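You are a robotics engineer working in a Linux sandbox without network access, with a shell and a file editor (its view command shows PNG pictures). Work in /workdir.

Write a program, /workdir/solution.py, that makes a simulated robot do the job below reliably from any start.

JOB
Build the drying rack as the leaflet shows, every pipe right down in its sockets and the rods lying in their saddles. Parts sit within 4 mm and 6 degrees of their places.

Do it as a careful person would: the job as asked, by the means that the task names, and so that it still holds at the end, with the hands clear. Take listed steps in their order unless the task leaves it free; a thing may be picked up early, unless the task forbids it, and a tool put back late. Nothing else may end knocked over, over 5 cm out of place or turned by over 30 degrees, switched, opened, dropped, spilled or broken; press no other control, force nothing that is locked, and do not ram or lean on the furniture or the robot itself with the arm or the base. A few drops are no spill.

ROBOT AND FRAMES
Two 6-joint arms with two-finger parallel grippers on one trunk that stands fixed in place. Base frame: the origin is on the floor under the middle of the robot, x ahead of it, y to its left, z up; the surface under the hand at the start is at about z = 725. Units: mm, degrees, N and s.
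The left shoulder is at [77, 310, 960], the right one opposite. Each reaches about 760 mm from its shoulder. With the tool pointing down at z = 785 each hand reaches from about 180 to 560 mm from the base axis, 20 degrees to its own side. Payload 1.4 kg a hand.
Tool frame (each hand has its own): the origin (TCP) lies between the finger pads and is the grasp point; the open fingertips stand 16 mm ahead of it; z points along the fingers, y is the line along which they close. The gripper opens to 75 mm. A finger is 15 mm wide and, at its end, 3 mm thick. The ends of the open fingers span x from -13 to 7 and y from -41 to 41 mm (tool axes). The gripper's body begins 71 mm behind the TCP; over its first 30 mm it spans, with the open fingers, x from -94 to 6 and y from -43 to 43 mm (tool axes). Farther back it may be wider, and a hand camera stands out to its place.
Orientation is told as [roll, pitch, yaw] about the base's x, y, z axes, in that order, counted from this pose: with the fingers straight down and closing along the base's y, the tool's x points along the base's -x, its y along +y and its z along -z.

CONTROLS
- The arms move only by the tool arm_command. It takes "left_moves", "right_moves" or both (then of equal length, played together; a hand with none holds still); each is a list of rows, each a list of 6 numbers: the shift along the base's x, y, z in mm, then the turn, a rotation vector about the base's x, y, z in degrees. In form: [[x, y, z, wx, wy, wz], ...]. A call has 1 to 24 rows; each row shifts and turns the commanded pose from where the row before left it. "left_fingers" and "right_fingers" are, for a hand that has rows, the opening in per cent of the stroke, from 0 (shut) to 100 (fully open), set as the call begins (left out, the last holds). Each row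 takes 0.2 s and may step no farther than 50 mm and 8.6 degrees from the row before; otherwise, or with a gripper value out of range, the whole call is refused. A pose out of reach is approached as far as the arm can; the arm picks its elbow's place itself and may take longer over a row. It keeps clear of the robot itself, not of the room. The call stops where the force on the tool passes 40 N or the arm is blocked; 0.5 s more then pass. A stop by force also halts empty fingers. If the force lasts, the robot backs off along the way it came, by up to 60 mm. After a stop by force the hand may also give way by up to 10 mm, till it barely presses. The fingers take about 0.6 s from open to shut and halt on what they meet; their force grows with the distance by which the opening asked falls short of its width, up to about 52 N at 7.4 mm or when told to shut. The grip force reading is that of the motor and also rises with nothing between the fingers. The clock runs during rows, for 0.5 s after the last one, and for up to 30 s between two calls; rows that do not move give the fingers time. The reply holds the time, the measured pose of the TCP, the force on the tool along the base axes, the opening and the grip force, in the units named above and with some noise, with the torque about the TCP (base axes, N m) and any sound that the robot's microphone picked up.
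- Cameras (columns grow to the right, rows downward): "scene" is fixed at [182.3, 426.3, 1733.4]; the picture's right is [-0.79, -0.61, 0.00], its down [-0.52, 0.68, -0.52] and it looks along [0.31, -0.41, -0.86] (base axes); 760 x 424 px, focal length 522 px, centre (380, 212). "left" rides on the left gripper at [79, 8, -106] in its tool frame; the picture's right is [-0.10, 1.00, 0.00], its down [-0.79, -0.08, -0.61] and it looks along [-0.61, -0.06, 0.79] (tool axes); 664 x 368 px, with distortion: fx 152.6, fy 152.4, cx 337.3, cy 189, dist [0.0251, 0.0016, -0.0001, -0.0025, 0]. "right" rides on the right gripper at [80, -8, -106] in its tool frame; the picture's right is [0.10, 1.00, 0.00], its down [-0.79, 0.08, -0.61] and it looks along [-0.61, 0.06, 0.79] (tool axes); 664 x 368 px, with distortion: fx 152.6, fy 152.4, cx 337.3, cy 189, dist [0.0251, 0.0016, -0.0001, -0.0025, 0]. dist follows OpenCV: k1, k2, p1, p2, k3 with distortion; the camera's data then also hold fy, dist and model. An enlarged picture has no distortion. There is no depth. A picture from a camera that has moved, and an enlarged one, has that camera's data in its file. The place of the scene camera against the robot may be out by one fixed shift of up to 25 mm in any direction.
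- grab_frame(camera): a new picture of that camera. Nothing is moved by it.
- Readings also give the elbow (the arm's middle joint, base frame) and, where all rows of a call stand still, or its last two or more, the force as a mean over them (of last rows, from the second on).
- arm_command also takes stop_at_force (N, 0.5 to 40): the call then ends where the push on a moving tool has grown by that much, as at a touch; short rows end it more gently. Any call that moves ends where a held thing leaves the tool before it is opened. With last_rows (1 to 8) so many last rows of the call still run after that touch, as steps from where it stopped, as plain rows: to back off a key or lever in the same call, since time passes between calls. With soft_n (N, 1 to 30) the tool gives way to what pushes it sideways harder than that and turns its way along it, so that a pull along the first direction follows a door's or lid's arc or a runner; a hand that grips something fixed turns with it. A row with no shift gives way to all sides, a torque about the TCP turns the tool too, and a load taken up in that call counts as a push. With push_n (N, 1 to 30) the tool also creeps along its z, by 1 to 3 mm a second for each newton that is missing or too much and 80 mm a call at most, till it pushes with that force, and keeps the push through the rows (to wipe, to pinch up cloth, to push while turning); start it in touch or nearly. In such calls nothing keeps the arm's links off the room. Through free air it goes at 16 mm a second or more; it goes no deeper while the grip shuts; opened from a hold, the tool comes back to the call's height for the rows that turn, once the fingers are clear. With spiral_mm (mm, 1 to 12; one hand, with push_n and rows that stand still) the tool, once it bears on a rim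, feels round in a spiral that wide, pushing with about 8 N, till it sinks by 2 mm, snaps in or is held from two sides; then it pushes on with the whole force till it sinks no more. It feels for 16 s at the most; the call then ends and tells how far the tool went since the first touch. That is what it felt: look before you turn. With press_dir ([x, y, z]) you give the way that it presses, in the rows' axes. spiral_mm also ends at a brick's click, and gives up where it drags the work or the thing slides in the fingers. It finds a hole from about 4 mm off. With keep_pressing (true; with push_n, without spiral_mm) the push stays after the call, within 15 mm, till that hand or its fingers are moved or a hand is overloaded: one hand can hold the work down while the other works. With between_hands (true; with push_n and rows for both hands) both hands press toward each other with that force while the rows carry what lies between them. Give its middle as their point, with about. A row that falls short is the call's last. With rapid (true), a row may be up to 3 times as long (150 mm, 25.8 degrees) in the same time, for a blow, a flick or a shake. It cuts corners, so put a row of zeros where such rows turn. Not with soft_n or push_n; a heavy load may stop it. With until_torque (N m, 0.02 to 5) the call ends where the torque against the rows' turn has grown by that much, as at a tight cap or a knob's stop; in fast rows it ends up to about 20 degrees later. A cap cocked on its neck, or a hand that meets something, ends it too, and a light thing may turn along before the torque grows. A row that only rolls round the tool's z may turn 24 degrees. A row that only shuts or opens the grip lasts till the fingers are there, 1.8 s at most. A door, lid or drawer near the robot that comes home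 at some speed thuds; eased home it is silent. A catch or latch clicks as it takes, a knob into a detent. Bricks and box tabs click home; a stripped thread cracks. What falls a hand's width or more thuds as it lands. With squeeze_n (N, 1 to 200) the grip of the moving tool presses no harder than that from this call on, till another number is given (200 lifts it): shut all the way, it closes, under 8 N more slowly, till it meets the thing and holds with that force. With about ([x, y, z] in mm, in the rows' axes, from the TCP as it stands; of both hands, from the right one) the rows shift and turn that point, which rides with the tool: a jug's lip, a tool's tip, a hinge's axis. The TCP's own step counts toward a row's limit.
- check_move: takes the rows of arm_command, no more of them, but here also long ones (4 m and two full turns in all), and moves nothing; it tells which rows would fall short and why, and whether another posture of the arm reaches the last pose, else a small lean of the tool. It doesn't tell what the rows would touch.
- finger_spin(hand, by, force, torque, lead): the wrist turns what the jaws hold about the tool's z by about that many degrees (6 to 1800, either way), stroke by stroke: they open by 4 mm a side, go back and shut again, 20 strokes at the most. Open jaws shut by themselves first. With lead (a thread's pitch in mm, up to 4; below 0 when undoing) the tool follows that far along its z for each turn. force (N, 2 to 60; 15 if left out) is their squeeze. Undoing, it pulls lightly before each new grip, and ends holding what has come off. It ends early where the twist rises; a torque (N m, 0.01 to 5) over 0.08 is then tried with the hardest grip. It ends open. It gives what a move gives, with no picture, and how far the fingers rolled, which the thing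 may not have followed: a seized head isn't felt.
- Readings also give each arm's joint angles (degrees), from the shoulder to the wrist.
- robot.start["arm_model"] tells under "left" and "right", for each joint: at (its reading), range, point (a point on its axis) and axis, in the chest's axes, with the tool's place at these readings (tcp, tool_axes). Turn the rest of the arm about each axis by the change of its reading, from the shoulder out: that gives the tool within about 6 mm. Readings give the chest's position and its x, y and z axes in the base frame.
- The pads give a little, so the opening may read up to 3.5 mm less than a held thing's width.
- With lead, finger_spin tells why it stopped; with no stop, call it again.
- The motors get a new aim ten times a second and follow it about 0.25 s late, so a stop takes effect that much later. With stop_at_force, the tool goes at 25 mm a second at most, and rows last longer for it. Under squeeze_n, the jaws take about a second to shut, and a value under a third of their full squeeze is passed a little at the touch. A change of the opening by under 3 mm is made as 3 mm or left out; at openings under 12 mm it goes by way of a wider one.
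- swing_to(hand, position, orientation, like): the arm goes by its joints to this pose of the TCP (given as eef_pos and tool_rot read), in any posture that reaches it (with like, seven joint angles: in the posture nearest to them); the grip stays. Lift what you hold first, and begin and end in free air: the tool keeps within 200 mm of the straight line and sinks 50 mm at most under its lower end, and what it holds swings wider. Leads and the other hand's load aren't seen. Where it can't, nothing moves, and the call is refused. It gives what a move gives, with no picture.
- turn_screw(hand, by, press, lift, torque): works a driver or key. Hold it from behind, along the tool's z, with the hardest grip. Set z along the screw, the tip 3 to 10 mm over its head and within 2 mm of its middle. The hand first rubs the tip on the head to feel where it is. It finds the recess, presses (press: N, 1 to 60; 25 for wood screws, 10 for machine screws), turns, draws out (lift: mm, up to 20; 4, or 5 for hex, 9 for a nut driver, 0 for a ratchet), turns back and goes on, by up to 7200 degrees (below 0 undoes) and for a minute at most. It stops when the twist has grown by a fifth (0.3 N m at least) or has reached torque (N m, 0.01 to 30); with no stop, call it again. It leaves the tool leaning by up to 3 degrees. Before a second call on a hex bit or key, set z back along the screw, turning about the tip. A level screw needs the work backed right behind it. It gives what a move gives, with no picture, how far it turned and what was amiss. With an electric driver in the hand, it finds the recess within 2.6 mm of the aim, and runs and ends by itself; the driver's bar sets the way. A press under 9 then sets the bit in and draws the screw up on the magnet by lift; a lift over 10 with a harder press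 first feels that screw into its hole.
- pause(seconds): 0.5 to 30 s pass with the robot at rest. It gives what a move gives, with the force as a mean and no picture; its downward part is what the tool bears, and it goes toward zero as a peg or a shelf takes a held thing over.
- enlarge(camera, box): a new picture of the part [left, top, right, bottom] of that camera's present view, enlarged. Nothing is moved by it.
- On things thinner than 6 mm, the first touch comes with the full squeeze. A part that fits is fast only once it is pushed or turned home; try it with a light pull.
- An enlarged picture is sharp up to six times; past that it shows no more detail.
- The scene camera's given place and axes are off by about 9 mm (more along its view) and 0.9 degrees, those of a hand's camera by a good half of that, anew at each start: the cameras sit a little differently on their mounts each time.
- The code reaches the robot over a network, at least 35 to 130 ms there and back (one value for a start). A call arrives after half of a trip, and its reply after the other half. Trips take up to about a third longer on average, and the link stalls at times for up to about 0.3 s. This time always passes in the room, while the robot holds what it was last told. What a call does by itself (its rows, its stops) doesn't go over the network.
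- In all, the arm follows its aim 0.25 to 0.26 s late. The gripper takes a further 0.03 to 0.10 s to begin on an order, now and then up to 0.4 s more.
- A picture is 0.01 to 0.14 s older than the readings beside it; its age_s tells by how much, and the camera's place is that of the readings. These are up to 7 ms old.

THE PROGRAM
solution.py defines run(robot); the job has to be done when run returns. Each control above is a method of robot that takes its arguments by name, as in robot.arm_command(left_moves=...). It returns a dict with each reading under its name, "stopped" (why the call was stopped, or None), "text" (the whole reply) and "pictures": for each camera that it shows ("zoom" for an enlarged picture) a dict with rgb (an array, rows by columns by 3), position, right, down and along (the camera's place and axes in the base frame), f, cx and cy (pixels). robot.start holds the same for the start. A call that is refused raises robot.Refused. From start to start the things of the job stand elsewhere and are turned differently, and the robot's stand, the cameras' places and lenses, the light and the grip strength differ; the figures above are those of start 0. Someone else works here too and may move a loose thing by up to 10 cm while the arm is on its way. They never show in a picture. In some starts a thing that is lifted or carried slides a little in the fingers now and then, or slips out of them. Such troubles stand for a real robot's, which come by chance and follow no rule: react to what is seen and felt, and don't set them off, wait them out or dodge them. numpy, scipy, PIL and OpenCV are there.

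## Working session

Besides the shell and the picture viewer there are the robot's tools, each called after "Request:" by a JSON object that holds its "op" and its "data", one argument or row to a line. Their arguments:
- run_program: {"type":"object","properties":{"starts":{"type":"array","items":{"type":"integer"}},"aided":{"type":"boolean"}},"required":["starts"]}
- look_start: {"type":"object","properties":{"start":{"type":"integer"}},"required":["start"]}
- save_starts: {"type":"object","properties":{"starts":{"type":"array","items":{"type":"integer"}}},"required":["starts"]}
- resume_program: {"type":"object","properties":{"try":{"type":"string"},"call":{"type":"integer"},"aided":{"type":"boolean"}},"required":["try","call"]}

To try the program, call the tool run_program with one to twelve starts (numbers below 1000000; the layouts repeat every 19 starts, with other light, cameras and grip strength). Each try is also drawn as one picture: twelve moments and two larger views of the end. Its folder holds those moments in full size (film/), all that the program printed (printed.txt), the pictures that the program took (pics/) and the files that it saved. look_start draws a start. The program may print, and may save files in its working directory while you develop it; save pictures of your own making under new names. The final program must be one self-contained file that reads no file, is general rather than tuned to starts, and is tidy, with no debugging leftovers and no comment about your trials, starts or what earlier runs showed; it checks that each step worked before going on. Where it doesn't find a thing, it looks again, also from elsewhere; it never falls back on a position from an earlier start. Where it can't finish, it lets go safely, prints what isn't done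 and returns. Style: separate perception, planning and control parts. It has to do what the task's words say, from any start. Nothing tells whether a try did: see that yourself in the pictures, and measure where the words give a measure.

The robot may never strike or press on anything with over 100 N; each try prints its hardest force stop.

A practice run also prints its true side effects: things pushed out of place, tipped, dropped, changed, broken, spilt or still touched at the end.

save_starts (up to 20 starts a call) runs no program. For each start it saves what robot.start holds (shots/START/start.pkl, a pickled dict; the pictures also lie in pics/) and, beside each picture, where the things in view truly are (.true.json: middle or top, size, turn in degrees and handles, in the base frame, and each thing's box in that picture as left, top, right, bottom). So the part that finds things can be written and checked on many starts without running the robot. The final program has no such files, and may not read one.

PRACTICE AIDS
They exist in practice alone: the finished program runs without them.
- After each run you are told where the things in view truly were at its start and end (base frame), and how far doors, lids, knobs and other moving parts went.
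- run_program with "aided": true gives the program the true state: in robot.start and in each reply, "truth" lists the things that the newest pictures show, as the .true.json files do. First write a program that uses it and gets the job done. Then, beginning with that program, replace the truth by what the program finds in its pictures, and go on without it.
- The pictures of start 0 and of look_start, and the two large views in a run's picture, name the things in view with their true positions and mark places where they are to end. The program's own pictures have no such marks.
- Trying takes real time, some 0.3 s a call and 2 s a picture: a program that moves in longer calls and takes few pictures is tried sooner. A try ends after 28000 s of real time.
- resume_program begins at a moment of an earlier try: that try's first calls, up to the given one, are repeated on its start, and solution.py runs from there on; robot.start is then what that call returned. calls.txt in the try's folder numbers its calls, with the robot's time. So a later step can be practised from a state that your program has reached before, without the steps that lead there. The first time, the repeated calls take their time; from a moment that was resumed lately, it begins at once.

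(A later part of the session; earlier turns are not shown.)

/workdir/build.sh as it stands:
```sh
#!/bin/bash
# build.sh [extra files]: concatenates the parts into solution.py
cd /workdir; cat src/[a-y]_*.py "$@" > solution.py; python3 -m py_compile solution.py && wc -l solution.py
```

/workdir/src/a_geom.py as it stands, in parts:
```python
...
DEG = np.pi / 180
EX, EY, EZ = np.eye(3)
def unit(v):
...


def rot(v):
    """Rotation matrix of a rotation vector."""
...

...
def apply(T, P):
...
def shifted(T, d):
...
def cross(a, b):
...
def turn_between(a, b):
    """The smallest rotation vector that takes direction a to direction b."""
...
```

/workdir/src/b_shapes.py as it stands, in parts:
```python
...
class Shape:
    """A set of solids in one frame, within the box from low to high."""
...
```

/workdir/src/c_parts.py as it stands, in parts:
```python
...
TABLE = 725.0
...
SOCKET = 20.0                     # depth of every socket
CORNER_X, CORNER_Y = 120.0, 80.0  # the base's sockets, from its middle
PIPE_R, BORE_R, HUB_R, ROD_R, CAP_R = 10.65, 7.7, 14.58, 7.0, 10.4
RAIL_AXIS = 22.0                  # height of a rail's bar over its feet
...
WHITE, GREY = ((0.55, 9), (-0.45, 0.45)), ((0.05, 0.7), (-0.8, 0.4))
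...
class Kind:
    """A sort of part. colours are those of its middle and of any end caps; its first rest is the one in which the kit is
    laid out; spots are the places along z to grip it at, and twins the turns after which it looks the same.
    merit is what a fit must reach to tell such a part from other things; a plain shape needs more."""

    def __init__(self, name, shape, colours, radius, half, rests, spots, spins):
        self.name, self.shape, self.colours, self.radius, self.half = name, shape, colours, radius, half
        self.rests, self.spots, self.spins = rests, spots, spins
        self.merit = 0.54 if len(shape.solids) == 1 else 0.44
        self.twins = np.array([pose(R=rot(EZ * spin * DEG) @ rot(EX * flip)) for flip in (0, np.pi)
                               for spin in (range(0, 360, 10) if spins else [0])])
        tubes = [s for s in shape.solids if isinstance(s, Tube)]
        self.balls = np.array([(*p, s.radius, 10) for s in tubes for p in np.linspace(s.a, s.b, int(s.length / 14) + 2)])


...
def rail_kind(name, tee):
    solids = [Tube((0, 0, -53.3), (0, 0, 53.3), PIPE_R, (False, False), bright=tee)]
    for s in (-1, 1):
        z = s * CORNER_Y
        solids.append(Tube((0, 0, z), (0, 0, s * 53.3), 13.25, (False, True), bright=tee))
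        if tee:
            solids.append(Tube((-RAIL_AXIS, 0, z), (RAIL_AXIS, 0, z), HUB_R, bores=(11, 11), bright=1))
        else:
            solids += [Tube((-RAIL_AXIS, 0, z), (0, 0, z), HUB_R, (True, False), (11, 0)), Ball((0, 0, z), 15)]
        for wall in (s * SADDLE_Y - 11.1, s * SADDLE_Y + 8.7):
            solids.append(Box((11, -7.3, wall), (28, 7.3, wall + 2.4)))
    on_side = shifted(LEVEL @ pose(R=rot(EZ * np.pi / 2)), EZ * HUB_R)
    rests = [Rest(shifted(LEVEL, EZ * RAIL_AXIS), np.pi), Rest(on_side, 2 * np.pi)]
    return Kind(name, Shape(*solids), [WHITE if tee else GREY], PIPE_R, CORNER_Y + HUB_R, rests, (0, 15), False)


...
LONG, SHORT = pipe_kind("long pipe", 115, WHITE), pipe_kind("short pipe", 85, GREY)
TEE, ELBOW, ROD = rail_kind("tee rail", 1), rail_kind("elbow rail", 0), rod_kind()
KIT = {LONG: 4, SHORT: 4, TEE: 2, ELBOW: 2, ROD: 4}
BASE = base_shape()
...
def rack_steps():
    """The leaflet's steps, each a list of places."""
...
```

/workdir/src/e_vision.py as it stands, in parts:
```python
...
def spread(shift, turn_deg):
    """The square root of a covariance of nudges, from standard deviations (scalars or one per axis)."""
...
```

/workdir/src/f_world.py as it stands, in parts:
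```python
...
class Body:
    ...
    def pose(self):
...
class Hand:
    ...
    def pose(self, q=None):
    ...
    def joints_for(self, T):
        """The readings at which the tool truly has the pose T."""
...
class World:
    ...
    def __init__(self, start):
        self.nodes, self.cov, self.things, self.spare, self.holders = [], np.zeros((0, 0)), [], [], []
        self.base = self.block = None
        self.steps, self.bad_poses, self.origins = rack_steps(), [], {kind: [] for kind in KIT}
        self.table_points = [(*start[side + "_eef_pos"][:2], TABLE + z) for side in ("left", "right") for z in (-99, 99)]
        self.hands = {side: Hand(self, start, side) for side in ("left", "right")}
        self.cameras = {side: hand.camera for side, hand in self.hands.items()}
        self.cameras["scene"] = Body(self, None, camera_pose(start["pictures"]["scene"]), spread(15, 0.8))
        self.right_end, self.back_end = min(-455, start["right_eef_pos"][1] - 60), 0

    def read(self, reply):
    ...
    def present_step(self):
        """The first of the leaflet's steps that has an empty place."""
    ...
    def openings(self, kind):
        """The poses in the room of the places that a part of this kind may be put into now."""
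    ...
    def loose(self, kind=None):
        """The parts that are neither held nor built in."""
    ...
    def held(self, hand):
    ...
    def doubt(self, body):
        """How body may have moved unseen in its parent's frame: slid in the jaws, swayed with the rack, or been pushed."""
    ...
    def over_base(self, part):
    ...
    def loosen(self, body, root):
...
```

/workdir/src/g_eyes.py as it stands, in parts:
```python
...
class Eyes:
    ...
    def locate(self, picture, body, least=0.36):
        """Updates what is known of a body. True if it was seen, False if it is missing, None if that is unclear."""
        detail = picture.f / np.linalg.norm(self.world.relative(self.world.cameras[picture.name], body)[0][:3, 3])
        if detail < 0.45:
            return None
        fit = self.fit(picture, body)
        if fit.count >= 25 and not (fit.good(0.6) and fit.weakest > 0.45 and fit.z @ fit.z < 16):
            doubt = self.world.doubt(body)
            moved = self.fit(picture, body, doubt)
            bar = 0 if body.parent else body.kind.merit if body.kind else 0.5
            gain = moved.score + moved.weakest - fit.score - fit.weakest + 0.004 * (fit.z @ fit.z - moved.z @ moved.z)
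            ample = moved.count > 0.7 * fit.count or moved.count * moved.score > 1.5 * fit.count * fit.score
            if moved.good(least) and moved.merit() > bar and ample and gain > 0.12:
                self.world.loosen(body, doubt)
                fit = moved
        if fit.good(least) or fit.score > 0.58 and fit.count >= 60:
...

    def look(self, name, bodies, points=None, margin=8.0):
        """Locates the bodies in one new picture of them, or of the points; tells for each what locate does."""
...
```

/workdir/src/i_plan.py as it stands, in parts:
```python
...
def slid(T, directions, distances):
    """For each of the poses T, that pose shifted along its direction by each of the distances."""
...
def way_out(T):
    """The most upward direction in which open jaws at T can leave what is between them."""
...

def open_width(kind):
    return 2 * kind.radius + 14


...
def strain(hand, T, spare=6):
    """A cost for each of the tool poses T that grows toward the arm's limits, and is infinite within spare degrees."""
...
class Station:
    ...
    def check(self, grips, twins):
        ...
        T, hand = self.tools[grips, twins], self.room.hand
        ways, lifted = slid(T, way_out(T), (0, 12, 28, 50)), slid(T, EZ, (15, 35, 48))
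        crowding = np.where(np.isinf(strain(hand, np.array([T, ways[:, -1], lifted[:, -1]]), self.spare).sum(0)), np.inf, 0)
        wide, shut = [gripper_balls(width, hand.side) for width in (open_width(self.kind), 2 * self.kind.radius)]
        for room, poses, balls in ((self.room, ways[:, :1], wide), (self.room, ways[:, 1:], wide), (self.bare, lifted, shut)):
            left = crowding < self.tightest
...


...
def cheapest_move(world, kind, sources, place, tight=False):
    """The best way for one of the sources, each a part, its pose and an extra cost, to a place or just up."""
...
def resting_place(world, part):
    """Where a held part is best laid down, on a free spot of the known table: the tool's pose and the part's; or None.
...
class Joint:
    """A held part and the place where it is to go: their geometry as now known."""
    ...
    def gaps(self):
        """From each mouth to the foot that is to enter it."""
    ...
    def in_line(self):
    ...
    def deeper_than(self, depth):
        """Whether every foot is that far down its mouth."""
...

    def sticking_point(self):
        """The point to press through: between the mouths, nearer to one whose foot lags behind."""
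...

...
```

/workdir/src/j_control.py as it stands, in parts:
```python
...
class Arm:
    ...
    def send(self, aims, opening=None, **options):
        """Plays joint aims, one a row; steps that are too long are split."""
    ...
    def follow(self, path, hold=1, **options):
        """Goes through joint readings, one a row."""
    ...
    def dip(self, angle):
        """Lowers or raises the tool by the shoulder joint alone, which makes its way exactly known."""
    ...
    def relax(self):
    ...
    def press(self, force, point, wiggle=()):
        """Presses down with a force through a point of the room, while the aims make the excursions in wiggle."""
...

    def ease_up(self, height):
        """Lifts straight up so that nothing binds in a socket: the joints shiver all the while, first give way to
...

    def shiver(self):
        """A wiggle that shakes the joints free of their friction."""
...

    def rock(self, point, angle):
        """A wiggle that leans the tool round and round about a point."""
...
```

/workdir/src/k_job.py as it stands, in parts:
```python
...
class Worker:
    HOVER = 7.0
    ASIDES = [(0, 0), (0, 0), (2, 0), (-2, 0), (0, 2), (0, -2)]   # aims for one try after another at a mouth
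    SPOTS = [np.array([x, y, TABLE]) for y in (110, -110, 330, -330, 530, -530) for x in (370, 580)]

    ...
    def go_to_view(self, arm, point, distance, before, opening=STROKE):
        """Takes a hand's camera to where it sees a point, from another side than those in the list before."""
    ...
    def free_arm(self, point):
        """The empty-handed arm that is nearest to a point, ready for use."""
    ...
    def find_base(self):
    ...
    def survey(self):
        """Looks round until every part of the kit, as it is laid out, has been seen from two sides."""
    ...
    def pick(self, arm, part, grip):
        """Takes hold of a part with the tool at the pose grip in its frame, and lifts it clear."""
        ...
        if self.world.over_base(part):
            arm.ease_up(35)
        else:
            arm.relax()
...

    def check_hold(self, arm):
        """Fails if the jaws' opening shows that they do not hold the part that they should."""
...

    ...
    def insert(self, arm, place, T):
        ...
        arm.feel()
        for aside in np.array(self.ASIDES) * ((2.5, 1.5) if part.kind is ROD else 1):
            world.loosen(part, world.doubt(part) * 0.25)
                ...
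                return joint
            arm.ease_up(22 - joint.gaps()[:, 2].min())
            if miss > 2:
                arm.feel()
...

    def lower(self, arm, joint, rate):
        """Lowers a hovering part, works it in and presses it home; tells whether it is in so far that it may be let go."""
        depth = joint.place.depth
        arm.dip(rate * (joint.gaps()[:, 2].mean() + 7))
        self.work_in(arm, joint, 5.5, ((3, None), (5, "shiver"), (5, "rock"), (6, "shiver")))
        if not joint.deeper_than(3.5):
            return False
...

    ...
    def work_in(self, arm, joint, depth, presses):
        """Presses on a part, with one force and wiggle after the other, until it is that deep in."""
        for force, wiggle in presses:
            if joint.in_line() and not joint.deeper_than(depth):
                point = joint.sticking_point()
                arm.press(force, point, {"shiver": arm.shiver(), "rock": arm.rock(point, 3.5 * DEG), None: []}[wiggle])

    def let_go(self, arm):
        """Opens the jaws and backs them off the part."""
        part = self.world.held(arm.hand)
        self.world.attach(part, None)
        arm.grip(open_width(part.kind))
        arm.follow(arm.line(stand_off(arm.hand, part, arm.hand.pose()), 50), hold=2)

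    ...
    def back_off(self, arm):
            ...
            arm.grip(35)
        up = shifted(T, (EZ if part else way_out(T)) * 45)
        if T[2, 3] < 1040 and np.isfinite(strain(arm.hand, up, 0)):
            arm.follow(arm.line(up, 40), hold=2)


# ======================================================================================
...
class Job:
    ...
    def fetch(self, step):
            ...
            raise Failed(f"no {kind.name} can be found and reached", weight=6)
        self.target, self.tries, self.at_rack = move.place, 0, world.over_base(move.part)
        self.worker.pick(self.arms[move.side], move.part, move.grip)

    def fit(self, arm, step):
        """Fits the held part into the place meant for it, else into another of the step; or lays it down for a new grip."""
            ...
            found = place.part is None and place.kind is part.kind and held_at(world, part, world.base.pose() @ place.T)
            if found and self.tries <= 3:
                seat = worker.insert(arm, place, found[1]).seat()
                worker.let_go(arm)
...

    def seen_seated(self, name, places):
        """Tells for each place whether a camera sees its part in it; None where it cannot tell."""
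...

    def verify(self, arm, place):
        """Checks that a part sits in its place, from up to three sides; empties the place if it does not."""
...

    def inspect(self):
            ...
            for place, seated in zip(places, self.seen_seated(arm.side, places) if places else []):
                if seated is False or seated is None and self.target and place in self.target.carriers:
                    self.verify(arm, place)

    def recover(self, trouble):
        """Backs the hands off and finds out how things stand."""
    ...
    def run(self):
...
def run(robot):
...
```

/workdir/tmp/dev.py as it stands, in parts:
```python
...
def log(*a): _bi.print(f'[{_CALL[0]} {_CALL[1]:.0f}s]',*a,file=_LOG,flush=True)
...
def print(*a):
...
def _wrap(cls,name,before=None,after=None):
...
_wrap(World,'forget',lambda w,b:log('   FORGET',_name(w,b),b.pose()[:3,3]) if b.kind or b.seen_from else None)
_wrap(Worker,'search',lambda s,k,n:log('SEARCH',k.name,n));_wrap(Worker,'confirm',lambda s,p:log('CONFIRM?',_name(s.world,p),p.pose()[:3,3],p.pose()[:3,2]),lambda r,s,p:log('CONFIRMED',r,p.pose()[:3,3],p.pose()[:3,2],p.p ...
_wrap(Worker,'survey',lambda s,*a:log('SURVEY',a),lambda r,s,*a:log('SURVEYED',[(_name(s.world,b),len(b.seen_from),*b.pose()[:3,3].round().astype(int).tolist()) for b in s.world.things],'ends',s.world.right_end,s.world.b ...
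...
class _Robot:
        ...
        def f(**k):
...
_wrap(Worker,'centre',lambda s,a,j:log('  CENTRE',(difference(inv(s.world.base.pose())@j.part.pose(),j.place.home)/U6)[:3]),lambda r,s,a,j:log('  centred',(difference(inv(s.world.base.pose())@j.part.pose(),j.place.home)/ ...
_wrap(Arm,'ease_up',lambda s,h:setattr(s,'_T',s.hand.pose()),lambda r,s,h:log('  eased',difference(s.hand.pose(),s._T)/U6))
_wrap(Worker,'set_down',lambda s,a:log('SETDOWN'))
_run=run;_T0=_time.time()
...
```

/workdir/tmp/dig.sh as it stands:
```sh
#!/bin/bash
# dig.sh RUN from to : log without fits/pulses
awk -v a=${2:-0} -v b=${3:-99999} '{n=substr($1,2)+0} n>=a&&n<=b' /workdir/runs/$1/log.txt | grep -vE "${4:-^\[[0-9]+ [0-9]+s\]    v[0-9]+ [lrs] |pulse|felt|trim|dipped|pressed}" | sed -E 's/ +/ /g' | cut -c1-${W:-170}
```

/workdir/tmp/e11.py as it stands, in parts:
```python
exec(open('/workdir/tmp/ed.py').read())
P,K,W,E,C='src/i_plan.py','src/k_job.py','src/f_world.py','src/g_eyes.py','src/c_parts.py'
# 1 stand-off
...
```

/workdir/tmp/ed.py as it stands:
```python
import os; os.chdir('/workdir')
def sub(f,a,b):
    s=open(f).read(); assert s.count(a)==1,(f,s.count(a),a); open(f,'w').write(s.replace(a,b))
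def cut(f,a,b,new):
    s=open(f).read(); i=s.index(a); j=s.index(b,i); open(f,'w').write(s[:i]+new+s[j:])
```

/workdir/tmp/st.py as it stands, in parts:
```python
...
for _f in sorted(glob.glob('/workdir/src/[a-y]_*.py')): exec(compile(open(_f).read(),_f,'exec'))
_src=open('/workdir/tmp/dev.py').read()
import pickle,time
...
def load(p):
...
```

```bash
cd /workdir; grep -n -A7 -E "def (merit|good|shows)\(" src/e_vision.py; grep -n -A7 "def turn_between" src/a_geom.py; cat > tmp/e12.py <<'EOF'
exec(open('/workdir/tmp/ed.py').read())
P,K,W,E,C,J='src/i_plan.py','src/k_job.py','src/f_world.py','src/g_eyes.py','src/c_parts.py','src/j_control.py'
# feet of rails
sub(C,'''        self.merit = 0.54''','''        self.feet = np.reshape(feet, (-1, 3))
        self.merit = 0.54''')
sub(C,'rests, spots, spins):','rests, spots, spins, feet=()):')
sub(C,'''    merit is what a fit must reach to tell such a part from other things; a plain shape needs more."""''',
'''    merit is what a fit must reach to tell such a part from other things; a plain shape needs more.
    feet are the mouths of the sockets with which a rail stands on two pipes."""''')
sub(C,'''    return Kind(name, Shape(*solids), [WHITE if tee else GREY], PIPE_R, CORNER_Y + HUB_R, rests, (0, 15), False)''',
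'''    feet = [(-RAIL_AXIS, 0, s * CORNER_Y) for s in (-1, 1)]
    return Kind(name, Shape(*solids), [WHITE if tee else GREY], PIPE_R, CORNER_Y + HUB_R, rests, (0, 15), False, feet)''')
sub(C,'''KIT = {LONG''','''RAILS = (TEE, ELBOW)
KIT = {LONG''')
sub(P,'''def open_width(kind):''','''def lifted(T, feet, rise):
    """The pose T raised straight up; if it carries a pair of feet, the lower one rises alone until they are level."""
    if not len(feet):
        return shifted(T, EZ * rise)
    low, high = feet[np.argsort(feet[:, 2])]
    alone = min(high[2] - low[2], rise)
    return pose(high + EZ * (rise - alone), rot(turn_between(low - high, low + EZ * alone - high))) @ pose(-high) @ T


def open_width(kind):''')
sub(P,'ways, lifted = slid(','ways, up = slid(')
sub(P,'ways[:, -1], lifted[:, -1]]','ways[:, -1], up[:, -1]]')
sub(P,'(self.bare, lifted, shut)','(self.bare, up, shut)')
sub(P,'''    def sticking_point(self):''','''    def askew(self):
        """Whether one foot has gone down its mouth while another is held up at the rim."""
        return self.gaps()[:, 2].min() < -9 and self.gaps()[:, 2].max() > -3.5

    def sticking_point(self):''')
cut(J,'''    def ease_up(self''','''    def shiver(self''','''    def ease_up(self, height, feet):
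        """Lifts so that nothing binds in a socket: the joints shiver all the while, first give way to the socket, and
        then rise in stages, each of which makes up for what the last fell short. A part with feet is levelled first,
        and is stirred round while a pipe that clings to it can still fall back into its own socket."""
        self.relax()
        self.send([self.aim + excursion for excursion in self.shiver()[:6]] + [self.aim])
        self.relax()
        start, q, lead = self.hand.pose(), self.hand.q, np.zeros(6)
        for rise in [rise for rise in (4, 8, 13, 21) if rise < height - 3] + [max(height, 0)]:
            T = lifted(start, feet, rise)
            goal = self.hand.joints_for(T)
            aim = goal + lead + np.clip((goal - q) / (0.05 * DEG), -1, 1) * self.friction * 0.8
            self.send([aim + excursion for excursion in self.shiver()[:2]] + [aim])
            lead += 0.6 * (goal - self.hand.q)
            if len(feet) and rise in (8, 13):
                ring = [shifted(T, rot(EZ * k * np.pi / 4) @ EX * 3) for k in range(10)] + [T]
                self.follow([self.hand.joints_for(X) for X in ring], hold=0)

''')
# worker
sub(K,'''            arm.ease_up(35)
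''','''            self.lift_out(arm, 35)
''')
sub(K,'''    def check_hold(self, arm):''','''    def lift_out(self, arm, height):
        part = self.world.held(arm.hand)
        arm.ease_up(height, apply(part.pose(), part.kind.feet))

    def check_hold(self, arm):''')
sub(K,'''        for aside in np.array(self.ASIDES) * ((2.5, 1.5) if part.kind is ROD else 1):''',
'''        for aside in self.ASIDES[:1 if part.kind in RAILS else None] * ((2.5, 1.5) if part.kind is ROD else 1):''')
sub(K,'''    ASIDES = [(0, 0), (0, 0), (2, 0), (-2, 0), (0, 2), (0, -2)]   # aims for one try after another at a mouth''',
'''    ASIDES = np.array([(0, 0), (0, 0), (2, 0), (-2, 0), (0, 2), (0, -2)])   # aims for one try after another at a mouth''')
sub(K,'''            arm.ease_up(22 - joint.gaps()[:, 2].min())
''','''            self.lift_out(arm, 22 - joint.gaps()[:, 2].min())
''')
sub(K,'''        depth = joint.place.depth
        arm.dip(rate * (joint.gaps()[:, 2].mean() + 7))
        self.work_in(arm, joint, 5.5, ((3, None), (5, "shiver"), (5, "rock"), (6, "shiver")))
''','''        depth, force = joint.place.depth, 4 if joint.part.kind in RAILS else 5
        arm.dip(rate * (joint.gaps()[:, 2].mean() + 7))
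        self.work_in(arm, joint, 5.5, ((3, None), (force, "shiver"), (force, "rock"), (force + 1, "shiver")))
''')
cut(K,'''        """Presses on a part, with one force and wiggle''','''    def let_go(''','''        """Presses on a part, with one force and wiggle after the other, until it is that deep in."""
        for force, wiggle in presses:
            if joint.part.kind in RAILS:   # a rail that bears on one end tilts in the jaws
                self.world.loosen(joint.part, self.world.doubt(joint.part) * 0.2)
                self.eyes.look(arm.side, [joint.part])
            if joint.deeper_than(depth) or joint.askew() or not joint.in_line():
                break
            point = joint.sticking_point()
            arm.press(force, point, {"shiver": arm.shiver(), "rock": arm.rock(point, 3.5 * DEG), None: []}[wiggle])

''')
sub(K,'''        up = shifted(T, (EZ if part else way_out(T)) * 45)
        if T[2, 3] < 1040 and np.isfinite(strain(arm.hand, up, 0)):
''','''        up = shifted(T, (EZ if part else way_out(T)) * 45)
        if part and any(np.linalg.norm((part.pose() - X)[:3, 3]) < SOCKET + 5 for X in self.world.openings(part.kind)):
            self.lift_out(arm, 40)
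        elif T[2, 3] < 1040 and np.isfinite(strain(arm.hand, up, 0)):
''')
# job
sub(K,'''        self.target, self.tries, self.at_rack = move.place, 0, world.over_base(move.part)
''','''        self.target, self.tries, self.at_rack = move.place, 0, world.over_base(move.part)
        if kind in RAILS and move.place:
            self.check_pipes(move.place)
''')
sub(K,'''            if found and self.tries <= 3:
''','''            if found and self.tries <= (5 if part.kind in RAILS else 3):
                if part.kind in RAILS and (self.tries > 1 or place is not self.target):
                    self.check_pipes(place)
''')
sub(K,'''    def verify(self, arm, place):''','''    def check_pipes(self, place):
        """Finds how the two pipes stand that a rail is to go on: they rock in their sockets, and the rail will hide them."""
        pipes, before = place.carriers, []
        for pipe in pipes:
            self.world.loosen(pipe.part, spread((1.5, 1.5, 0), 1.2))
        middle = np.mean([pipe.part.pose()[:3, 3] for pipe in pipes], 0)
        arm = self.worker.free_arm(middle)
        verdicts = [self.seen_seated(arm.side, pipes) for _ in range(2) if self.worker.go_to_view(arm, middle, 310, before)]
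        for pipe, *seen in zip(pipes, *verdicts, self.seen_seated("scene", pipes)):
            if True not in seen:
                self.verify(arm, pipe)

    def verify(self, arm, place):''')
sub(K,'''if seated is False or seated is None and self.target and place in self.target.carriers:''','''if seated is False or seated is None and self.target and place in self.target.carriers:''')
sub(E,'''            bar = 0 if body.parent else body.kind.merit if body.kind else 0.5
''','''            bar = 0 if isinstance(body.parent, Hand) else body.kind.merit if body.kind else 0.5
''')
# table
sub(W,'''        self.table_points = [(*start[side + "_eef_pos"][:2], TABLE + z) for side in ("left", "right") for z in (-99, 99)]
''','')
sub(W,'''        self.steps, self.bad_poses, self.origins = rack_steps(), [], {kind: [] for kind in KIT}
''','''        self.steps, self.bad_poses, self.table_points, self.origins = rack_steps(), [], [], {kind: [] for kind in KIT}
''')
D='tmp/dev.py'
sub(D,"lambda s,h:log('  EASEUP',round(h))","lambda s,h,f:log('  EASEUP',round(h),f[:,2])")
sub(D,"lambda s,h:setattr(s,'_T',s.hand.pose()),lambda r,s,h:","lambda s,h,f:setattr(s,'_T',s.hand.pose()),lambda r,s,h,f:")
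sub(D,"_wrap(Worker,'set_down'","_wrap(Job,'check_pipes',lambda s,p:log('CHECKPIPES'));_wrap(Joint,'askew',None,lambda r,s:log('    gaps',s.gaps().ravel()))\n_wrap(Worker,'set_down'")
EOF
python3 tmp/e12.py && ./build.sh tmp/dev.py tmp/cap.py; grep -n "def apply" -A4 src/a_geom.py
```

```text
130:    def good(self, least=0.4):
131-        return self.count >= 25 and self.score >= least and self.weakest >= least / 2
132-
133:    def merit(self):
134-        return 0.75 * self.score + 0.25 * self.weakest
135-
136:    def shows(self, kind, share=1.0):
137-        """Whether this is a part of that kind; the clearer its shape, the more shade is allowed. share lowers the bar."""
138-        return (self.good(0.38) and self.share > 0.35 and self.merit() > share * kind.merit
139-                and self.coloured_like(kind, np.clip((self.merit() - kind.merit) / 0.12, 0, 1)))
140-
141-    def coloured_like(self, kind, slack=0.0):
142-        facing = unit(inv(self.T)[:3, 3] * (1, 1, 0))
143-        patches = [(np.linspace(0.05, 0.7, 10), kind.radius), (np.linspace(0.945, 0.965, 3), CAP_R)]
87:def turn_between(a, b):
88-    """The smallest rotation vector that takes direction a to direction b."""
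89-    v = cross(unit(a), unit(b))
90-    return unit(v) * np.arctan2(np.linalg.norm(v), unit(a) @ unit(b))
91-
92-
93-def square(point, half):
94-    """The corners of a level square about a point."""
2536 solution.py
55:def apply(T, P):
56-    return np.asarray(P) @ T[:3, :3].T + T[:3, 3]
57-
58-
59-def shifted(T, d):
```

```bash
cd /workdir; cat > tmp/e13.py <<'EOF'
exec(open('/workdir/tmp/ed.py').read())
K='src/k_job.py'
sub(K,'''        for force, wiggle in presses:
''','''        for force, wiggle in [*presses, (0, None)]:
''')
sub(K,'''            if joint.deeper_than(depth) or joint.askew() or not joint.in_line():''','''            if not force or joint.deeper_than(depth) or joint.askew() or not joint.in_line():''')
EOF
python3 tmp/e13.py; cat > tmp/exp11.py <<'EOF'
CAP=1700;REAL=660
_BIAS=[None]
_m=Joint.mouths
def _mouths(self):
    M=_m(self)
    if _BIAS[0] is not None and len(M)==2:
        M[_BIAS[0][0]]+=unit(cross(EZ,M[1]-M[0]))*_BIAS[0][1]
    return M
Joint.mouths=_mouths
_wrap(Worker,'lower',None,lambda r,s,a,j,rate:_BIAS.__setitem__(0,None))
def _run(robot):
    job=Job(robot);w=job.world;job.worker.find_base();job.worker.survey();job.surveyed=True
    best=min(w.steps[4],key=lambda p:cheapest_move(w,ELBOW,[(b,b.pose(),0) for b in w.loose(ELBOW)],p).cost)
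    w.steps=[[p for p in st if p.T[0,3]==best.T[0,3]] for st in w.steps if st[0].kind is not ROD]
    job.finish=lambda:None
    ins=job.inspect
    job.inspect=lambda:ins() if w.present_step() else None
    job.run()
    for t,b in enumerate([(0,3.5),(1,-3.5),(0,-5),(1,5),(0,2.5),(1,-2.5),(0,-3.5),(1,3.5)]):
        if w.present_step(): return
        log('TRIAL',t,b)
        m=cheapest_move(w,ELBOW,[(best.part,best.part.pose(),0)],best)
        job.target,job.tries,job.at_rack=best,0,True
        try: job.worker.pick(job.arms[m.side],m.part,m.grip)
        except (Failed,Stopped) as e: log('PRINT pick failed',e);job.recover(e)
        _BIAS[0]=b
        job.run()
EOF
./build.sh tmp/dev.py tmp/exp11.py
```

```text
2562 solution.py
```

Request:
{"op": "run_program", "data": {
  "starts": [240,236]
}}

```text
start 240: the program ran to its end; ended at 188 s after 59 calls; force stops 0; side effects: none; picture: runs/029_start240/film.png
truly, at the start (base frame, mm): drying rack base middle [523.0, -102.0, 745.0], turned -100.0 degrees; long pipe middle [590.0, 168.0, 794.0], turned -91.0 degrees; long pipe middle [588.0, 112.0, 794.0], turned -91.0 degrees; long pipe middle [649.0, 167.0, 794.0], turned -91.0 degrees; long pipe middle [648.0, 111.0, 794.0], turned -91.0 degrees; tee rail middle [674.0, 224.0, 750.0], turned 90.0 degrees; drying rod middle [558.0, -305.0, 748.0], turned -2.0 degrees; tee rail middle [558.0, 387.0, 750.0], turned -16.0 degrees; drying rod middle [556.0, -345.0, 748.0], turned -2.0 degrees; short pipe middle [470.0, 171.0, 779.0], turned -91.0 degrees; short pipe middle [468.0, 115.0, 779.0], turned -91.0 degrees; short pipe middle [530.0, 169.0, 779.0], turned -91.0 degrees; short pipe middle [528.0, 113.0, 779.0], turned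 -91.0 degrees; elbow rail middle [564.0, -482.0, 750.0], turned -92.0 degrees; drying rod middle [555.0, -385.0, 748.0], turned -2.0 degrees; elbow rail middle [534.0, -621.0, 750.0], turned -63.0 degrees
truly, at the end (base frame, mm): drying rack base middle [523.0, -102.0, 745.0], turned -100.0 degrees; long pipe middle [590.0, 168.0, 794.0], turned -91.0 degrees; long pipe middle [588.0, 112.0, 794.0], turned -91.0 degrees; long pipe middle [649.0, 167.0, 794.0], turned -91.0 degrees; long pipe middle [648.0, 111.0, 794.0], turned -91.0 degrees; tee rail middle [674.0, 224.0, 750.0], turned 90.0 degrees; drying rod middle [558.0, -305.0, 748.0], turned -2.0 degrees; tee rail middle [558.0, 387.0, 750.0], turned -16.0 degrees; drying rod middle [556.0, -345.0, 748.0], turned -2.0 degrees; short pipe middle [470.0, 171.0, 779.0], turned -91.0 degrees; short pipe middle [468.0, 115.0, 779.0], turned -91.0 degrees; short pipe middle [530.0, 169.0, 779.0], turned -91.0 degrees; short pipe middle [528.0, 113.0, 779.0], turned -91.0 degrees; elbow rail middle [564.0, -482.0, 750.0], turned -92.0 degrees; drying rod middle [555.0, -385.0, 748.0], turned -2.0 degrees; elbow rail middle [534.0, -621.0, 750.0], turned -63.0 degrees
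))
                                                        ~~~~~~^^^^^^^^^^^^^^^^^^^^
AttributeError: Can't get local object '_run.<locals>.<lambda>'

start 236: the program ran to its end; ended at 113 s after 36 calls; force stops 0; side effects: none; picture: runs/029_start236/film.png
truly, at the start (base frame, mm): drying rack base middle [450.0, 103.0, 745.0], turned -88.0 degrees; long pipe middle [475.0, 363.0, 794.0], turned -87.0 degrees; long pipe middle [477.0, 307.0, 794.0], turned -87.0 degrees; long pipe middle [535.0, 366.0, 794.0], turned -87.0 degrees; long pipe middle [537.0, 310.0, 794.0], turned -87.0 degrees; tee rail middle [629.0, 189.0, 750.0], turned -9.0 degrees; drying rod middle [530.0, -87.0, 748.0], turned 3.0 degrees; tee rail middle [416.0, 475.0, 750.0], turned 104.0 degrees; drying rod middle [532.0, -127.0, 748.0], turned 3.0 degrees; short pipe middle [355.0, 358.0, 779.0], turned -87.0 degrees; short pipe middle [357.0, 302.0, 779.0], turned -87.0 degrees; short pipe middle [415.0, 361.0, 779.0], turned -87.0 degrees; short pipe middle [417.0, 305.0, 779.0], turned -87.0 degrees; elbow rail middle [566.0, -311.0, 750.0], turned 107.0 degrees; drying rod middle [535.0, -167.0, 748.0], turned 3.0 degrees; elbow rail middle [348.0, -335.0, 750.0], turned -32.0 degrees
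truly, at the end (base frame, mm): drying rack base middle [450.0, 103.0, 745.0], turned -88.0 degrees; long pipe middle [475.0, 363.0, 794.0], turned -87.0 degrees; long pipe middle [477.0, 307.0, 794.0], turned -87.0 degrees; long pipe middle [535.0, 366.0, 794.0], turned -87.0 degrees; long pipe middle [537.0, 310.0, 794.0], turned -87.0 degrees; tee rail middle [629.0, 189.0, 750.0], turned -9.0 degrees; drying rod middle [530.0, -87.0, 748.0], turned 3.0 degrees; tee rail middle [416.0, 475.0, 750.0], turned 104.0 degrees; drying rod middle [532.0, -127.0, 748.0], turned 3.0 degrees; short pipe middle [355.0, 358.0, 779.0], turned -87.0 degrees; short pipe middle [357.0, 302.0, 779.0], turned -87.0 degrees; short pipe middle [415.0, 361.0, 779.0], turned -87.0 degrees; short pipe middle [417.0, 305.0, 779.0], turned -87.0 degrees; elbow rail middle [566.0, -311.0, 750.0], turned 107.0 degrees; drying rod middle [535.0, -167.0, 748.0], turned 3.0 degrees; elbow rail middle [348.0, -335.0, 750.0], turned -32.0 degrees
))
                                                        ~~~~~~^^^^^^^^^^^^^^^^^^^^
AttributeError: Can't get local object '_run.<locals>.<lambda>'
```

```bash
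cd /workdir; python3 - <<'EOF'
s=open('tmp/exp11.py').read()
s=s.replace("""    job.finish=lambda:None
    ins=job.inspect
    job.inspect=lambda:ins() if w.present_step() else None
""","""    Job.finish=lambda s:None
    ins=Job.inspect
    Job.inspect=lambda s:ins(s) if w.present_step() else None
""")
open('tmp/exp11.py','w').write(s)
EOF
cat > tmp/t26.py <<'EOF'
exec(open('/workdir/tmp/st.py').read())
import os
f=sorted(glob.glob('/workdir/runs/028_start240/s7*.pkl'));print(f)
j=load('028_start240/'+os.path.basename(f[-1]) if 0 else '028_start240/s794.pkl');w=j.world
w.table_points=w.table_points[4:];print(np.array(w.table_points)[:,:2].min(0))
p=w.held(w.hands['right']);r=resting_place(w,p);print(r and r[1])
feet=apply(p.pose(),p.kind.feet);print(feet)
for rise in (0,4,13,30):
    M=lifted(np.eye(4),feet,rise);print(rise,(apply(M,feet)-feet).ravel())
print(lifted(np.eye(4),apply(p.pose(),SHORT.feet),5)[:3,3])
j=load('028_start236/s891.pkl');w=j.world;w.table_points=w.table_points[4:];p=w.held(w.hands['left']);r=resting_place(w,p);print(r and r[1])
EOF
timeout 60 python3 tmp/t26.py; ./build.sh tmp/dev.py tmp/exp11.py
```

```text
['/workdir/runs/028_start240/s72.pkl', '/workdir/runs/028_start240/s794.pkl']
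[ 419.4  -666.27]
[[   0.    0.   -1.  550.]
 [   0.    1.    0. -495.]
 [   1.    0.    0.  747.]
 [   0.    0.    0.    1.]]
[[ 225.27 -570.6  1014.83]
 [ 145.85 -432.   1005.87]]
0 [0. 0. 0. 0. 0. 0.]
4 [ 0.    0.    0.   -0.09  0.15  3.99]
13 [ 0.    0.    4.04 -0.12  0.22 13.  ]
30 [ 0.    0.   21.04 -0.12  0.22 30.  ]
[0. 0. 5.]
[[  0.   0.  -1. 445.]
 [  0.   1.   0. 450.]
 [  1.   0.   0. 747.]
 [  0.   0.   0.   1.]]
2562 solution.py
```

Request:
{"op": "run_program", "data": {
  "starts": [240,236]
}}

```text
start 240: the program ran to its end; ended at 405 s after 187 calls; force stops 0; side effects: rack long rail0 is still touched; picture: runs/030_start240/film.png
truly, at the start (base frame, mm): drying rack base middle [523.0, -102.0, 745.0], turned -100.0 degrees; long pipe middle [590.0, 168.0, 794.0], turned -91.0 degrees; long pipe middle [588.0, 112.0, 794.0], turned -91.0 degrees; long pipe middle [649.0, 167.0, 794.0], turned -91.0 degrees; long pipe middle [648.0, 111.0, 794.0], turned -91.0 degrees; tee rail middle [674.0, 224.0, 750.0], turned 90.0 degrees; drying rod middle [558.0, -305.0, 748.0], turned -2.0 degrees; tee rail middle [558.0, 387.0, 750.0], turned -16.0 degrees; drying rod middle [556.0, -345.0, 748.0], turned -2.0 degrees; short pipe middle [470.0, 171.0, 779.0], turned -91.0 degrees; short pipe middle [468.0, 115.0, 779.0], turned -91.0 degrees; short pipe middle [530.0, 169.0, 779.0], turned -91.0 degrees; short pipe middle [528.0, 113.0, 779.0], turned -91.0 degrees; elbow rail middle [564.0, -482.0, 750.0], turned -92.0 degrees; drying rod middle [555.0, -385.0, 748.0], turned -2.0 degrees; elbow rail middle [534.0, -621.0, 750.0], turned -63.0 degrees
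truly, at the end (base frame, mm): drying rack base middle [523.0, -102.0, 745.0], turned -100.0 degrees; long pipe middle [424.0, -206.0, 802.0], turned -130.0 degrees; long pipe middle [581.0, -234.0, 802.0], turned -160.0 degrees; long pipe middle [649.0, 167.0, 794.0], turned -91.0 degrees; long pipe middle [648.0, 111.0, 794.0], turned -91.0 degrees; tee rail middle [509.0, -219.0, 893.0], turned 81.0 degrees; drying rod middle [558.0, -305.0, 748.0], turned -2.0 degrees; tee rail middle [558.0, 387.0, 750.0], turned -16.0 degrees; drying rod middle [556.0, -345.0, 748.0], turned -2.0 degrees; short pipe middle [469.0, 171.0, 779.0], turned -91.0 degrees; short pipe middle [468.0, 115.0, 779.0], turned -91.0 degrees; short pipe middle [528.0, 113.0, 779.0], turned -91.0 degrees; elbow rail middle [564.0, -482.0, 750.0], turned -92.0 degrees; drying rod middle [555.0, -385.0, 748.0], turned -2.0 degrees; elbow rail middle [534.0, -621.0, 750.0], turned -63.0 degrees; drying rod middle [553.0, -425.0, 748.0], turned -2.0 degrees
[186] Trouble: the tee rail did not go in.
raise KeyError('cap')
                                                                                          ^^^^^^^^^^^^^^^^^^^^^
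KeyError: 'cap'

start 236: the program ran to its end; ended at 399 s after 204 calls; force stops 0; side effects: rack short post2 is still touched; picture: runs/030_start236/film.png
truly, at the start (base frame, mm): drying rack base middle [450.0, 103.0, 745.0], turned -88.0 degrees; long pipe middle [475.0, 363.0, 794.0], turned -87.0 degrees; long pipe middle [477.0, 307.0, 794.0], turned -87.0 degrees; long pipe middle [535.0, 366.0, 794.0], turned -87.0 degrees; long pipe middle [537.0, 310.0, 794.0], turned -87.0 degrees; tee rail middle [629.0, 189.0, 750.0], turned -9.0 degrees; drying rod middle [530.0, -87.0, 748.0], turned 3.0 degrees; tee rail middle [416.0, 475.0, 750.0], turned 104.0 degrees; drying rod middle [532.0, -127.0, 748.0], turned 3.0 degrees; short pipe middle [355.0, 358.0, 779.0], turned -87.0 degrees; short pipe middle [357.0, 302.0, 779.0], turned -87.0 degrees; short pipe middle [415.0, 361.0, 779.0], turned -87.0 degrees; short pipe middle [417.0, 305.0, 779.0], turned -87.0 degrees; elbow rail middle [566.0, -311.0, 750.0], turned 107.0 degrees; drying rod middle [535.0, -167.0, 748.0], turned 3.0 degrees; elbow rail middle [348.0, -335.0, 750.0], turned -32.0 degrees
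truly, at the end (base frame, mm): drying rack base middle [450.0, 103.0, 745.0], turned -88.0 degrees; long pipe middle [534.0, -14.0, 802.0], turned -67.0 degrees; long pipe middle [477.0, 307.0, 794.0], turned -87.0 degrees; long pipe middle [374.0, -19.0, 802.0], turned -158.0 degrees; long pipe middle [537.0, 310.0, 794.0], turned -87.0 degrees; tee rail middle [629.0, 189.0, 750.0], turned -9.0 degrees; drying rod middle [530.0, -87.0, 748.0], turned 3.0 degrees; tee rail middle [454.0, -17.0, 865.0], turned 92.0 degrees; drying rod middle [532.0, -127.0, 748.0], turned 3.0 degrees; short pipe middle [355.0, 358.0, 779.0], turned -87.0 degrees; short pipe middle [358.0, 302.0, 779.0], turned -87.0 degrees; short pipe middle [374.0, -17.0, 949.0], turned -89.0 degrees; short pipe middle [534.0, -15.0, 906.0], turned 152.0 degrees; elbow rail middle [566.0, -311.0, 750.0], turned 107.0 degrees; drying rod middle [535.0, -167.0, 748.0], turned 3.0 degrees; elbow rail middle [348.0, -335.0, 750.0], turned -32.0 degrees
raise KeyError('cap')
                                                                                          ^^^^^^^^^^^^^^^^^^^^^
KeyError: 'cap'
```

```bash
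cd /workdir; tail -qn1 runs/028_start*/log.txt runs/030_start*/log.txt; W=130 tmp/dig.sh 030_start240 120 190 'pulse|stops so far|rod|short|elbow|block' | cut -c1-130 | head -120
```

```text
[635 1059s] END cpu 122 MB 296 real 2079
[665 1113s] END cpu 126 MB 304 real 2051
[630 1062s] END cpu 130 MB 299 real 1946
[1192 2403s] END cpu 454 MB 327 real 3978
[617 1056s] END cpu 136 MB 296 real 1993
[1062 2175s] END cpu 391 MB 334 real 4002
[947 1537s] END cpu 164 MB 304 real 3391
[929 1833s] END cpu 365 MB 329 real 3276
[681 1119s] END cpu 123 MB 299 real 2051
[789 1358s] END cpu 138 MB 296 real 2582
[681 1131s] END cpu 127 MB 314 real 2086
[709 1254s] END cpu 168 MB 299 real 2307
[204 399s] END cpu 72 MB 299 real 662
[187 404s] END cpu 92 MB 297 real 661
[123 294s] v43 r f424 base s0.75 w0.71 n252 sh0.79 z2.1 d[-1.9 2.5 -2. 0.2 0.5 0.3]
[123 294s] v43 r f424 long pipe#9 s0.94 w0.93 n72 sh0.80 z0.3 d[-0.4 0.3 0.1 -0.1 -0.1 -0. ]
[123 294s] v43 r f424 long pipe#10 s0.83 w0.76 n89 sh0.81 z0.3 d[ 0.3 0.1 -0.4 -0.2 -0. 0. ]
[123 294s] settle long pipe [0.6 0.6 0.7]
[123 294s] settle long pipe [ 0.3 -0.6 0.4]
[123 294s] SEATED right TT [0.6 0.5 0.5 0. 0. ] [ 0.3 -0.6 0.5 0. 0.2]
[125 300s] v44 r f605 base s0.81 w0.80 n187 sh0.34 z1.0 d[-1.7 -0.9 -0.9 -0. 0.2 0.2]
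[125 300s] v44 r f605 long pipe#9 s0.89 w0.88 n106 sh0.80 z0.3 d[ 0. 0. 0.7 0. -0.1 0. ]
[125 300s] v44 r f605 long pipe#10 s0.91 w0.90 n122 sh0.81 z0.4 d[ 0.1 -0.2 0.6 0. 0. 0. ]
[125 300s] settle long pipe [0.6 0.5 1.1]
[125 300s] settle long pipe [ 0.2 -0.7 0.9]
[125 300s] SEATED right TT [ 0.6 0.4 0.6 -0. 0. ] [ 0.2 -0.7 0.6 0. 0.1]
[126 300s] v45 s f3234 base s0.65 w0.65 n267 sh0.39 z0.5 d[ 0.1 -0.1 -0.2 0. 0. -0. ]
[126 300s] v45 s f3234 long pipe#9 s0.91 w0.90 n138 sh0.81 z0.8 d[-0.5 -1.2 1.2 -0. -0. 0. ]
[126 300s] v45 s f3234 long pipe#10 s0.91 w0.91 n143 sh0.81 z0.6 d[-0.8 -0.9 1.2 0. 0. -0. ]
[126 300s] settle long pipe [0.5 0.2 0.3]
[126 300s] settle long pipe [ 0.1 -0.6 0.2]
[126 300s] SEATED scene TT [ 0.4 0.2 0.5 -0.1 -0. ] [ 0.1 -0.6 0.4 0. 0.1]
[126 300s] PICK left tee rail#18 [676.8 224. 746.8] lean 56 grip [ 6.6 0. -3.5] 
[131 316s] felt [0.3 1.85 1.18 1.01 0.85 0.6 ]
[132 316s] v46 l f284 tee rail#18 s0.67 w0.64 n247 sh0.77 z1.1 d[-0.8 -0.5 -1.3 -0.1 0.1 0. ]
[134 318s] v47 l f256 tee rail#18 s0.59 w0.53 n269 sh0.91 z0.9 d[-0.2 -0. -0. 0.2 -0.1 -0.1]
[134 318s] v47 l f256 tee rail#18? s0.60 w0.54 n269 sh0.91 z0.5 d[-0.2 -0.1 -0. 0.3 -0.1 -0.1]
[135 321s] trim 1.0 -> 1.0 in 0
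[139 326s] v48 l f211 tee rail#18 s0.56 w0.51 n70 sh0.57 z0.3 d[ 0.3 -0. 0. 0.1 -0. 0.1]
[139 326s] v48 l f211 tee rail#18? s0.56 w0.51 n70 sh0.57 z0.2 d[ 0.3 -0. 0. 0.1 -0. 0.1]
[139 326s] picked w 20.5 [ 7.2 -0. -4.1]
[139 326s] INSERT left tee rail [-120. 0. 137.] [ 505.5 -220.4 862. ]
[144 339s] felt [0.23 1.74 0.65 0.81 0.76 0.7 ]
[145 339s] v49 l f210 base s0.74 w0.72 n64 sh0.24 z1.2 d[-0.7 -1.1 0.5 -0.2 -0.1 0.2]
[145 339s] v49 l f210 tee rail#18 s0.54 w0.53 n69 sh0.56 z0.3 d[ 0.1 -0. 0. -0. -0.1 0.1]
[145 339s] v49 l f210 tee rail#18? s0.59 w0.56 n70 sh0.58 z0.5 d[ 0.6 -0.1 0.1 0.1 -0.1 0.1]
[146 339s] v50 s f2866 base s0.70 w0.67 n306 sh0.50 z0.5 d[ 0.3 0.2 -0.4 0. 0. -0. ]
[146 339s] v50 s f2866 long pipe#9 s0.83 w0.83 n75 sh0.49 z3.2 d[-0.2 -2. 1.9 0.7 0.7 -0. ]
[146 339s] v50 s f2866 long pipe#10 s0.88 w0.88 n82 sh0.53 z0.4 d[-0.6 -0.7 1.4 -0. -0. -0. ]
[146 339s] v50 s f2866 tee rail#18 s0.65 w0.64 n355 sh0.87 z2.3 d[ 0.4 1.2 -4.5 0.4 -0.3 -0.2]
[148 342s] v51 l f210 base s0.55 w0.51 n62 sh0.22 z2.5 d[ 0.9 0.5 2.1 0.2 -0.3 -0. ]
[148 342s] v51 l f210 base? s0.76 w0.74 n62 sh0.22 z1.2 d[ 3.8 -0.2 1.3 0.2 -0.4 0.9]
[148 342s] v51 l f210 tee rail#18 s0.46 w0.36 n70 sh0.56 z0.5 d[ 0.1 -0. -0. -0.1 0.1 0. ]
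[148 342s] v51 l f210 tee rail#18? s0.46 w0.41 n70 sh0.56 z0.1 d[ 0.1 -0.1 -0.1 -0.3 0. 0. ]
[156 355s] trim 7.6 -> 3.1 in 7
[157 355s] v52 l f210 base s0.78 w0.75 n60 sh0.21 z1.6 d[-1.4 -0.5 -0.4 -0. 0.1 -0.1]
[157 355s] v52 l f210 tee rail#18 s0.52 w0.24 n69 sh0.56 z0.6 d[ 0. -0. -0.1 -0.1 0. 0. ]
[157 355s] v52 l f210 tee rail#18? s0.54 w0.24 n69 sh0.56 z0.2 d[ 0.1 -0.1 -0.1 -0.2 0. 0. ]
[164 366s] trim 3.5 -> 2.0 in 7
[164 366s] LOWER lean 57 [-0.3 0.4 5.2 0.3 0.3 4.4] [ 7.3 -0. -4. ]
[165 368s] dipped [ 518.2 -222.1 887. ] [-2.0, 1.5, 1.8]
[166 368s] v53 l f211 tee rail#18 s0.54 w0.42 n71 sh0.57 z0.7 d[ 0. -0. 0. 0. 0.2 -0. ]
[166 368s] v53 l f211 tee rail#18? s0.54 w0.42 n71 sh0.58 z0.7 d[ 0. -0. 0. 0. 0.2 -0. ]
[166 368s] gaps [-0.7 -0.2 1. -0.1 -0.4 1.5]
[167 370s] pressed 3 0 [ 517.5 -222.3 885.5] [-1.9, 3.2, 3.9]
[168 370s] v54 l f211 tee rail#18 s0.56 w0.45 n70 sh0.57 z0.3 d[ 0.1 -0. 0. -0.2 -0.1 0.1]
[168 370s] v54 l f211 tee rail#18? s0.53 w0.35 n70 sh0.57 z0.7 d[ 0. 0. 0.2 -0.1 0. 0.1]
[168 370s] gaps [-1.8 -0.5 -0.3 -1.2 -0.7 0.5]
[169 374s] pressed 4 10 [ 518.2 -222.9 884.7] [-2.4, 2.8, 3.9]
[170 374s] v55 l f211 tee rail#18 s0.46 w0.42 n71 sh0.58 z0.7 d[-0. 0. 0. 0.2 0.2 -0.1]
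[170 374s] v55 l f211 tee rail#18? s0.45 w0.42 n71 sh0.58 z0.7 d[-0. 0. 0. 0.3 0.2 -0.1]
[170 374s] gaps [-0.5 -1.6 -1. 0.2 -1.2 -1. ]
[171 379s] pressed 4 16 [ 521.3 -223.1 884.1] [-2.7, 3.3, 2.6]
[172 379s] v56 l f211 tee rail#18 s0.45 w0.29 n70 sh0.57 z0.5 d[ 0. -0. 0. 0. -0. 0.1]
[172 379s] v56 l f211 tee rail#18? s0.46 w0.29 n70 sh0.57 z0.5 d[ 0. -0. 0. 0. -0. 0.1]
[172 379s] gaps [ 2.5 -1.5 -0.7 3.2 -1.3 -3.1]
[173 383s] pressed 5 10 [ 521.8 -224.5 882.9] [-2.4, 2.0, 4.6]
[174 383s] v57 l f211 tee rail#18 s0.48 w0.48 n65 sh0.53 z0.5 d[ 0.1 -0. 0.1 0. -0.1 0.1]
[174 383s] v57 l f211 tee rail#18? s0.44 w0.44 n73 sh0.54 z0.3 d[ 0.1 0.3 0.6 -0.6 -0.5 0.3]
[174 383s] -> False [ 3.4 -3.1 -0.9 4.2 -2.4 -5.3] [-2.4, 2.0, 4.6]
[174 383s] EASEUP 27 [855.2 860.2]
[184 400s] eased [ 1.5 3. 20.2 1.3 2.8 0. ]
[186 404s] felt [0.29 1.79 0.6 0.51 0.72 0.78]
[186 404s] PRINT Trouble: the tee rail did not go in.
[186 404s] RECOVER Failed('the tee rail did not go in') File "solution.py", line 2452, in g r=f(self,*a,**k) File "solution.py", l
[187 404s] Traceback (most recent call last):
[187 404s] END cpu 92 MB 297 real 661
```

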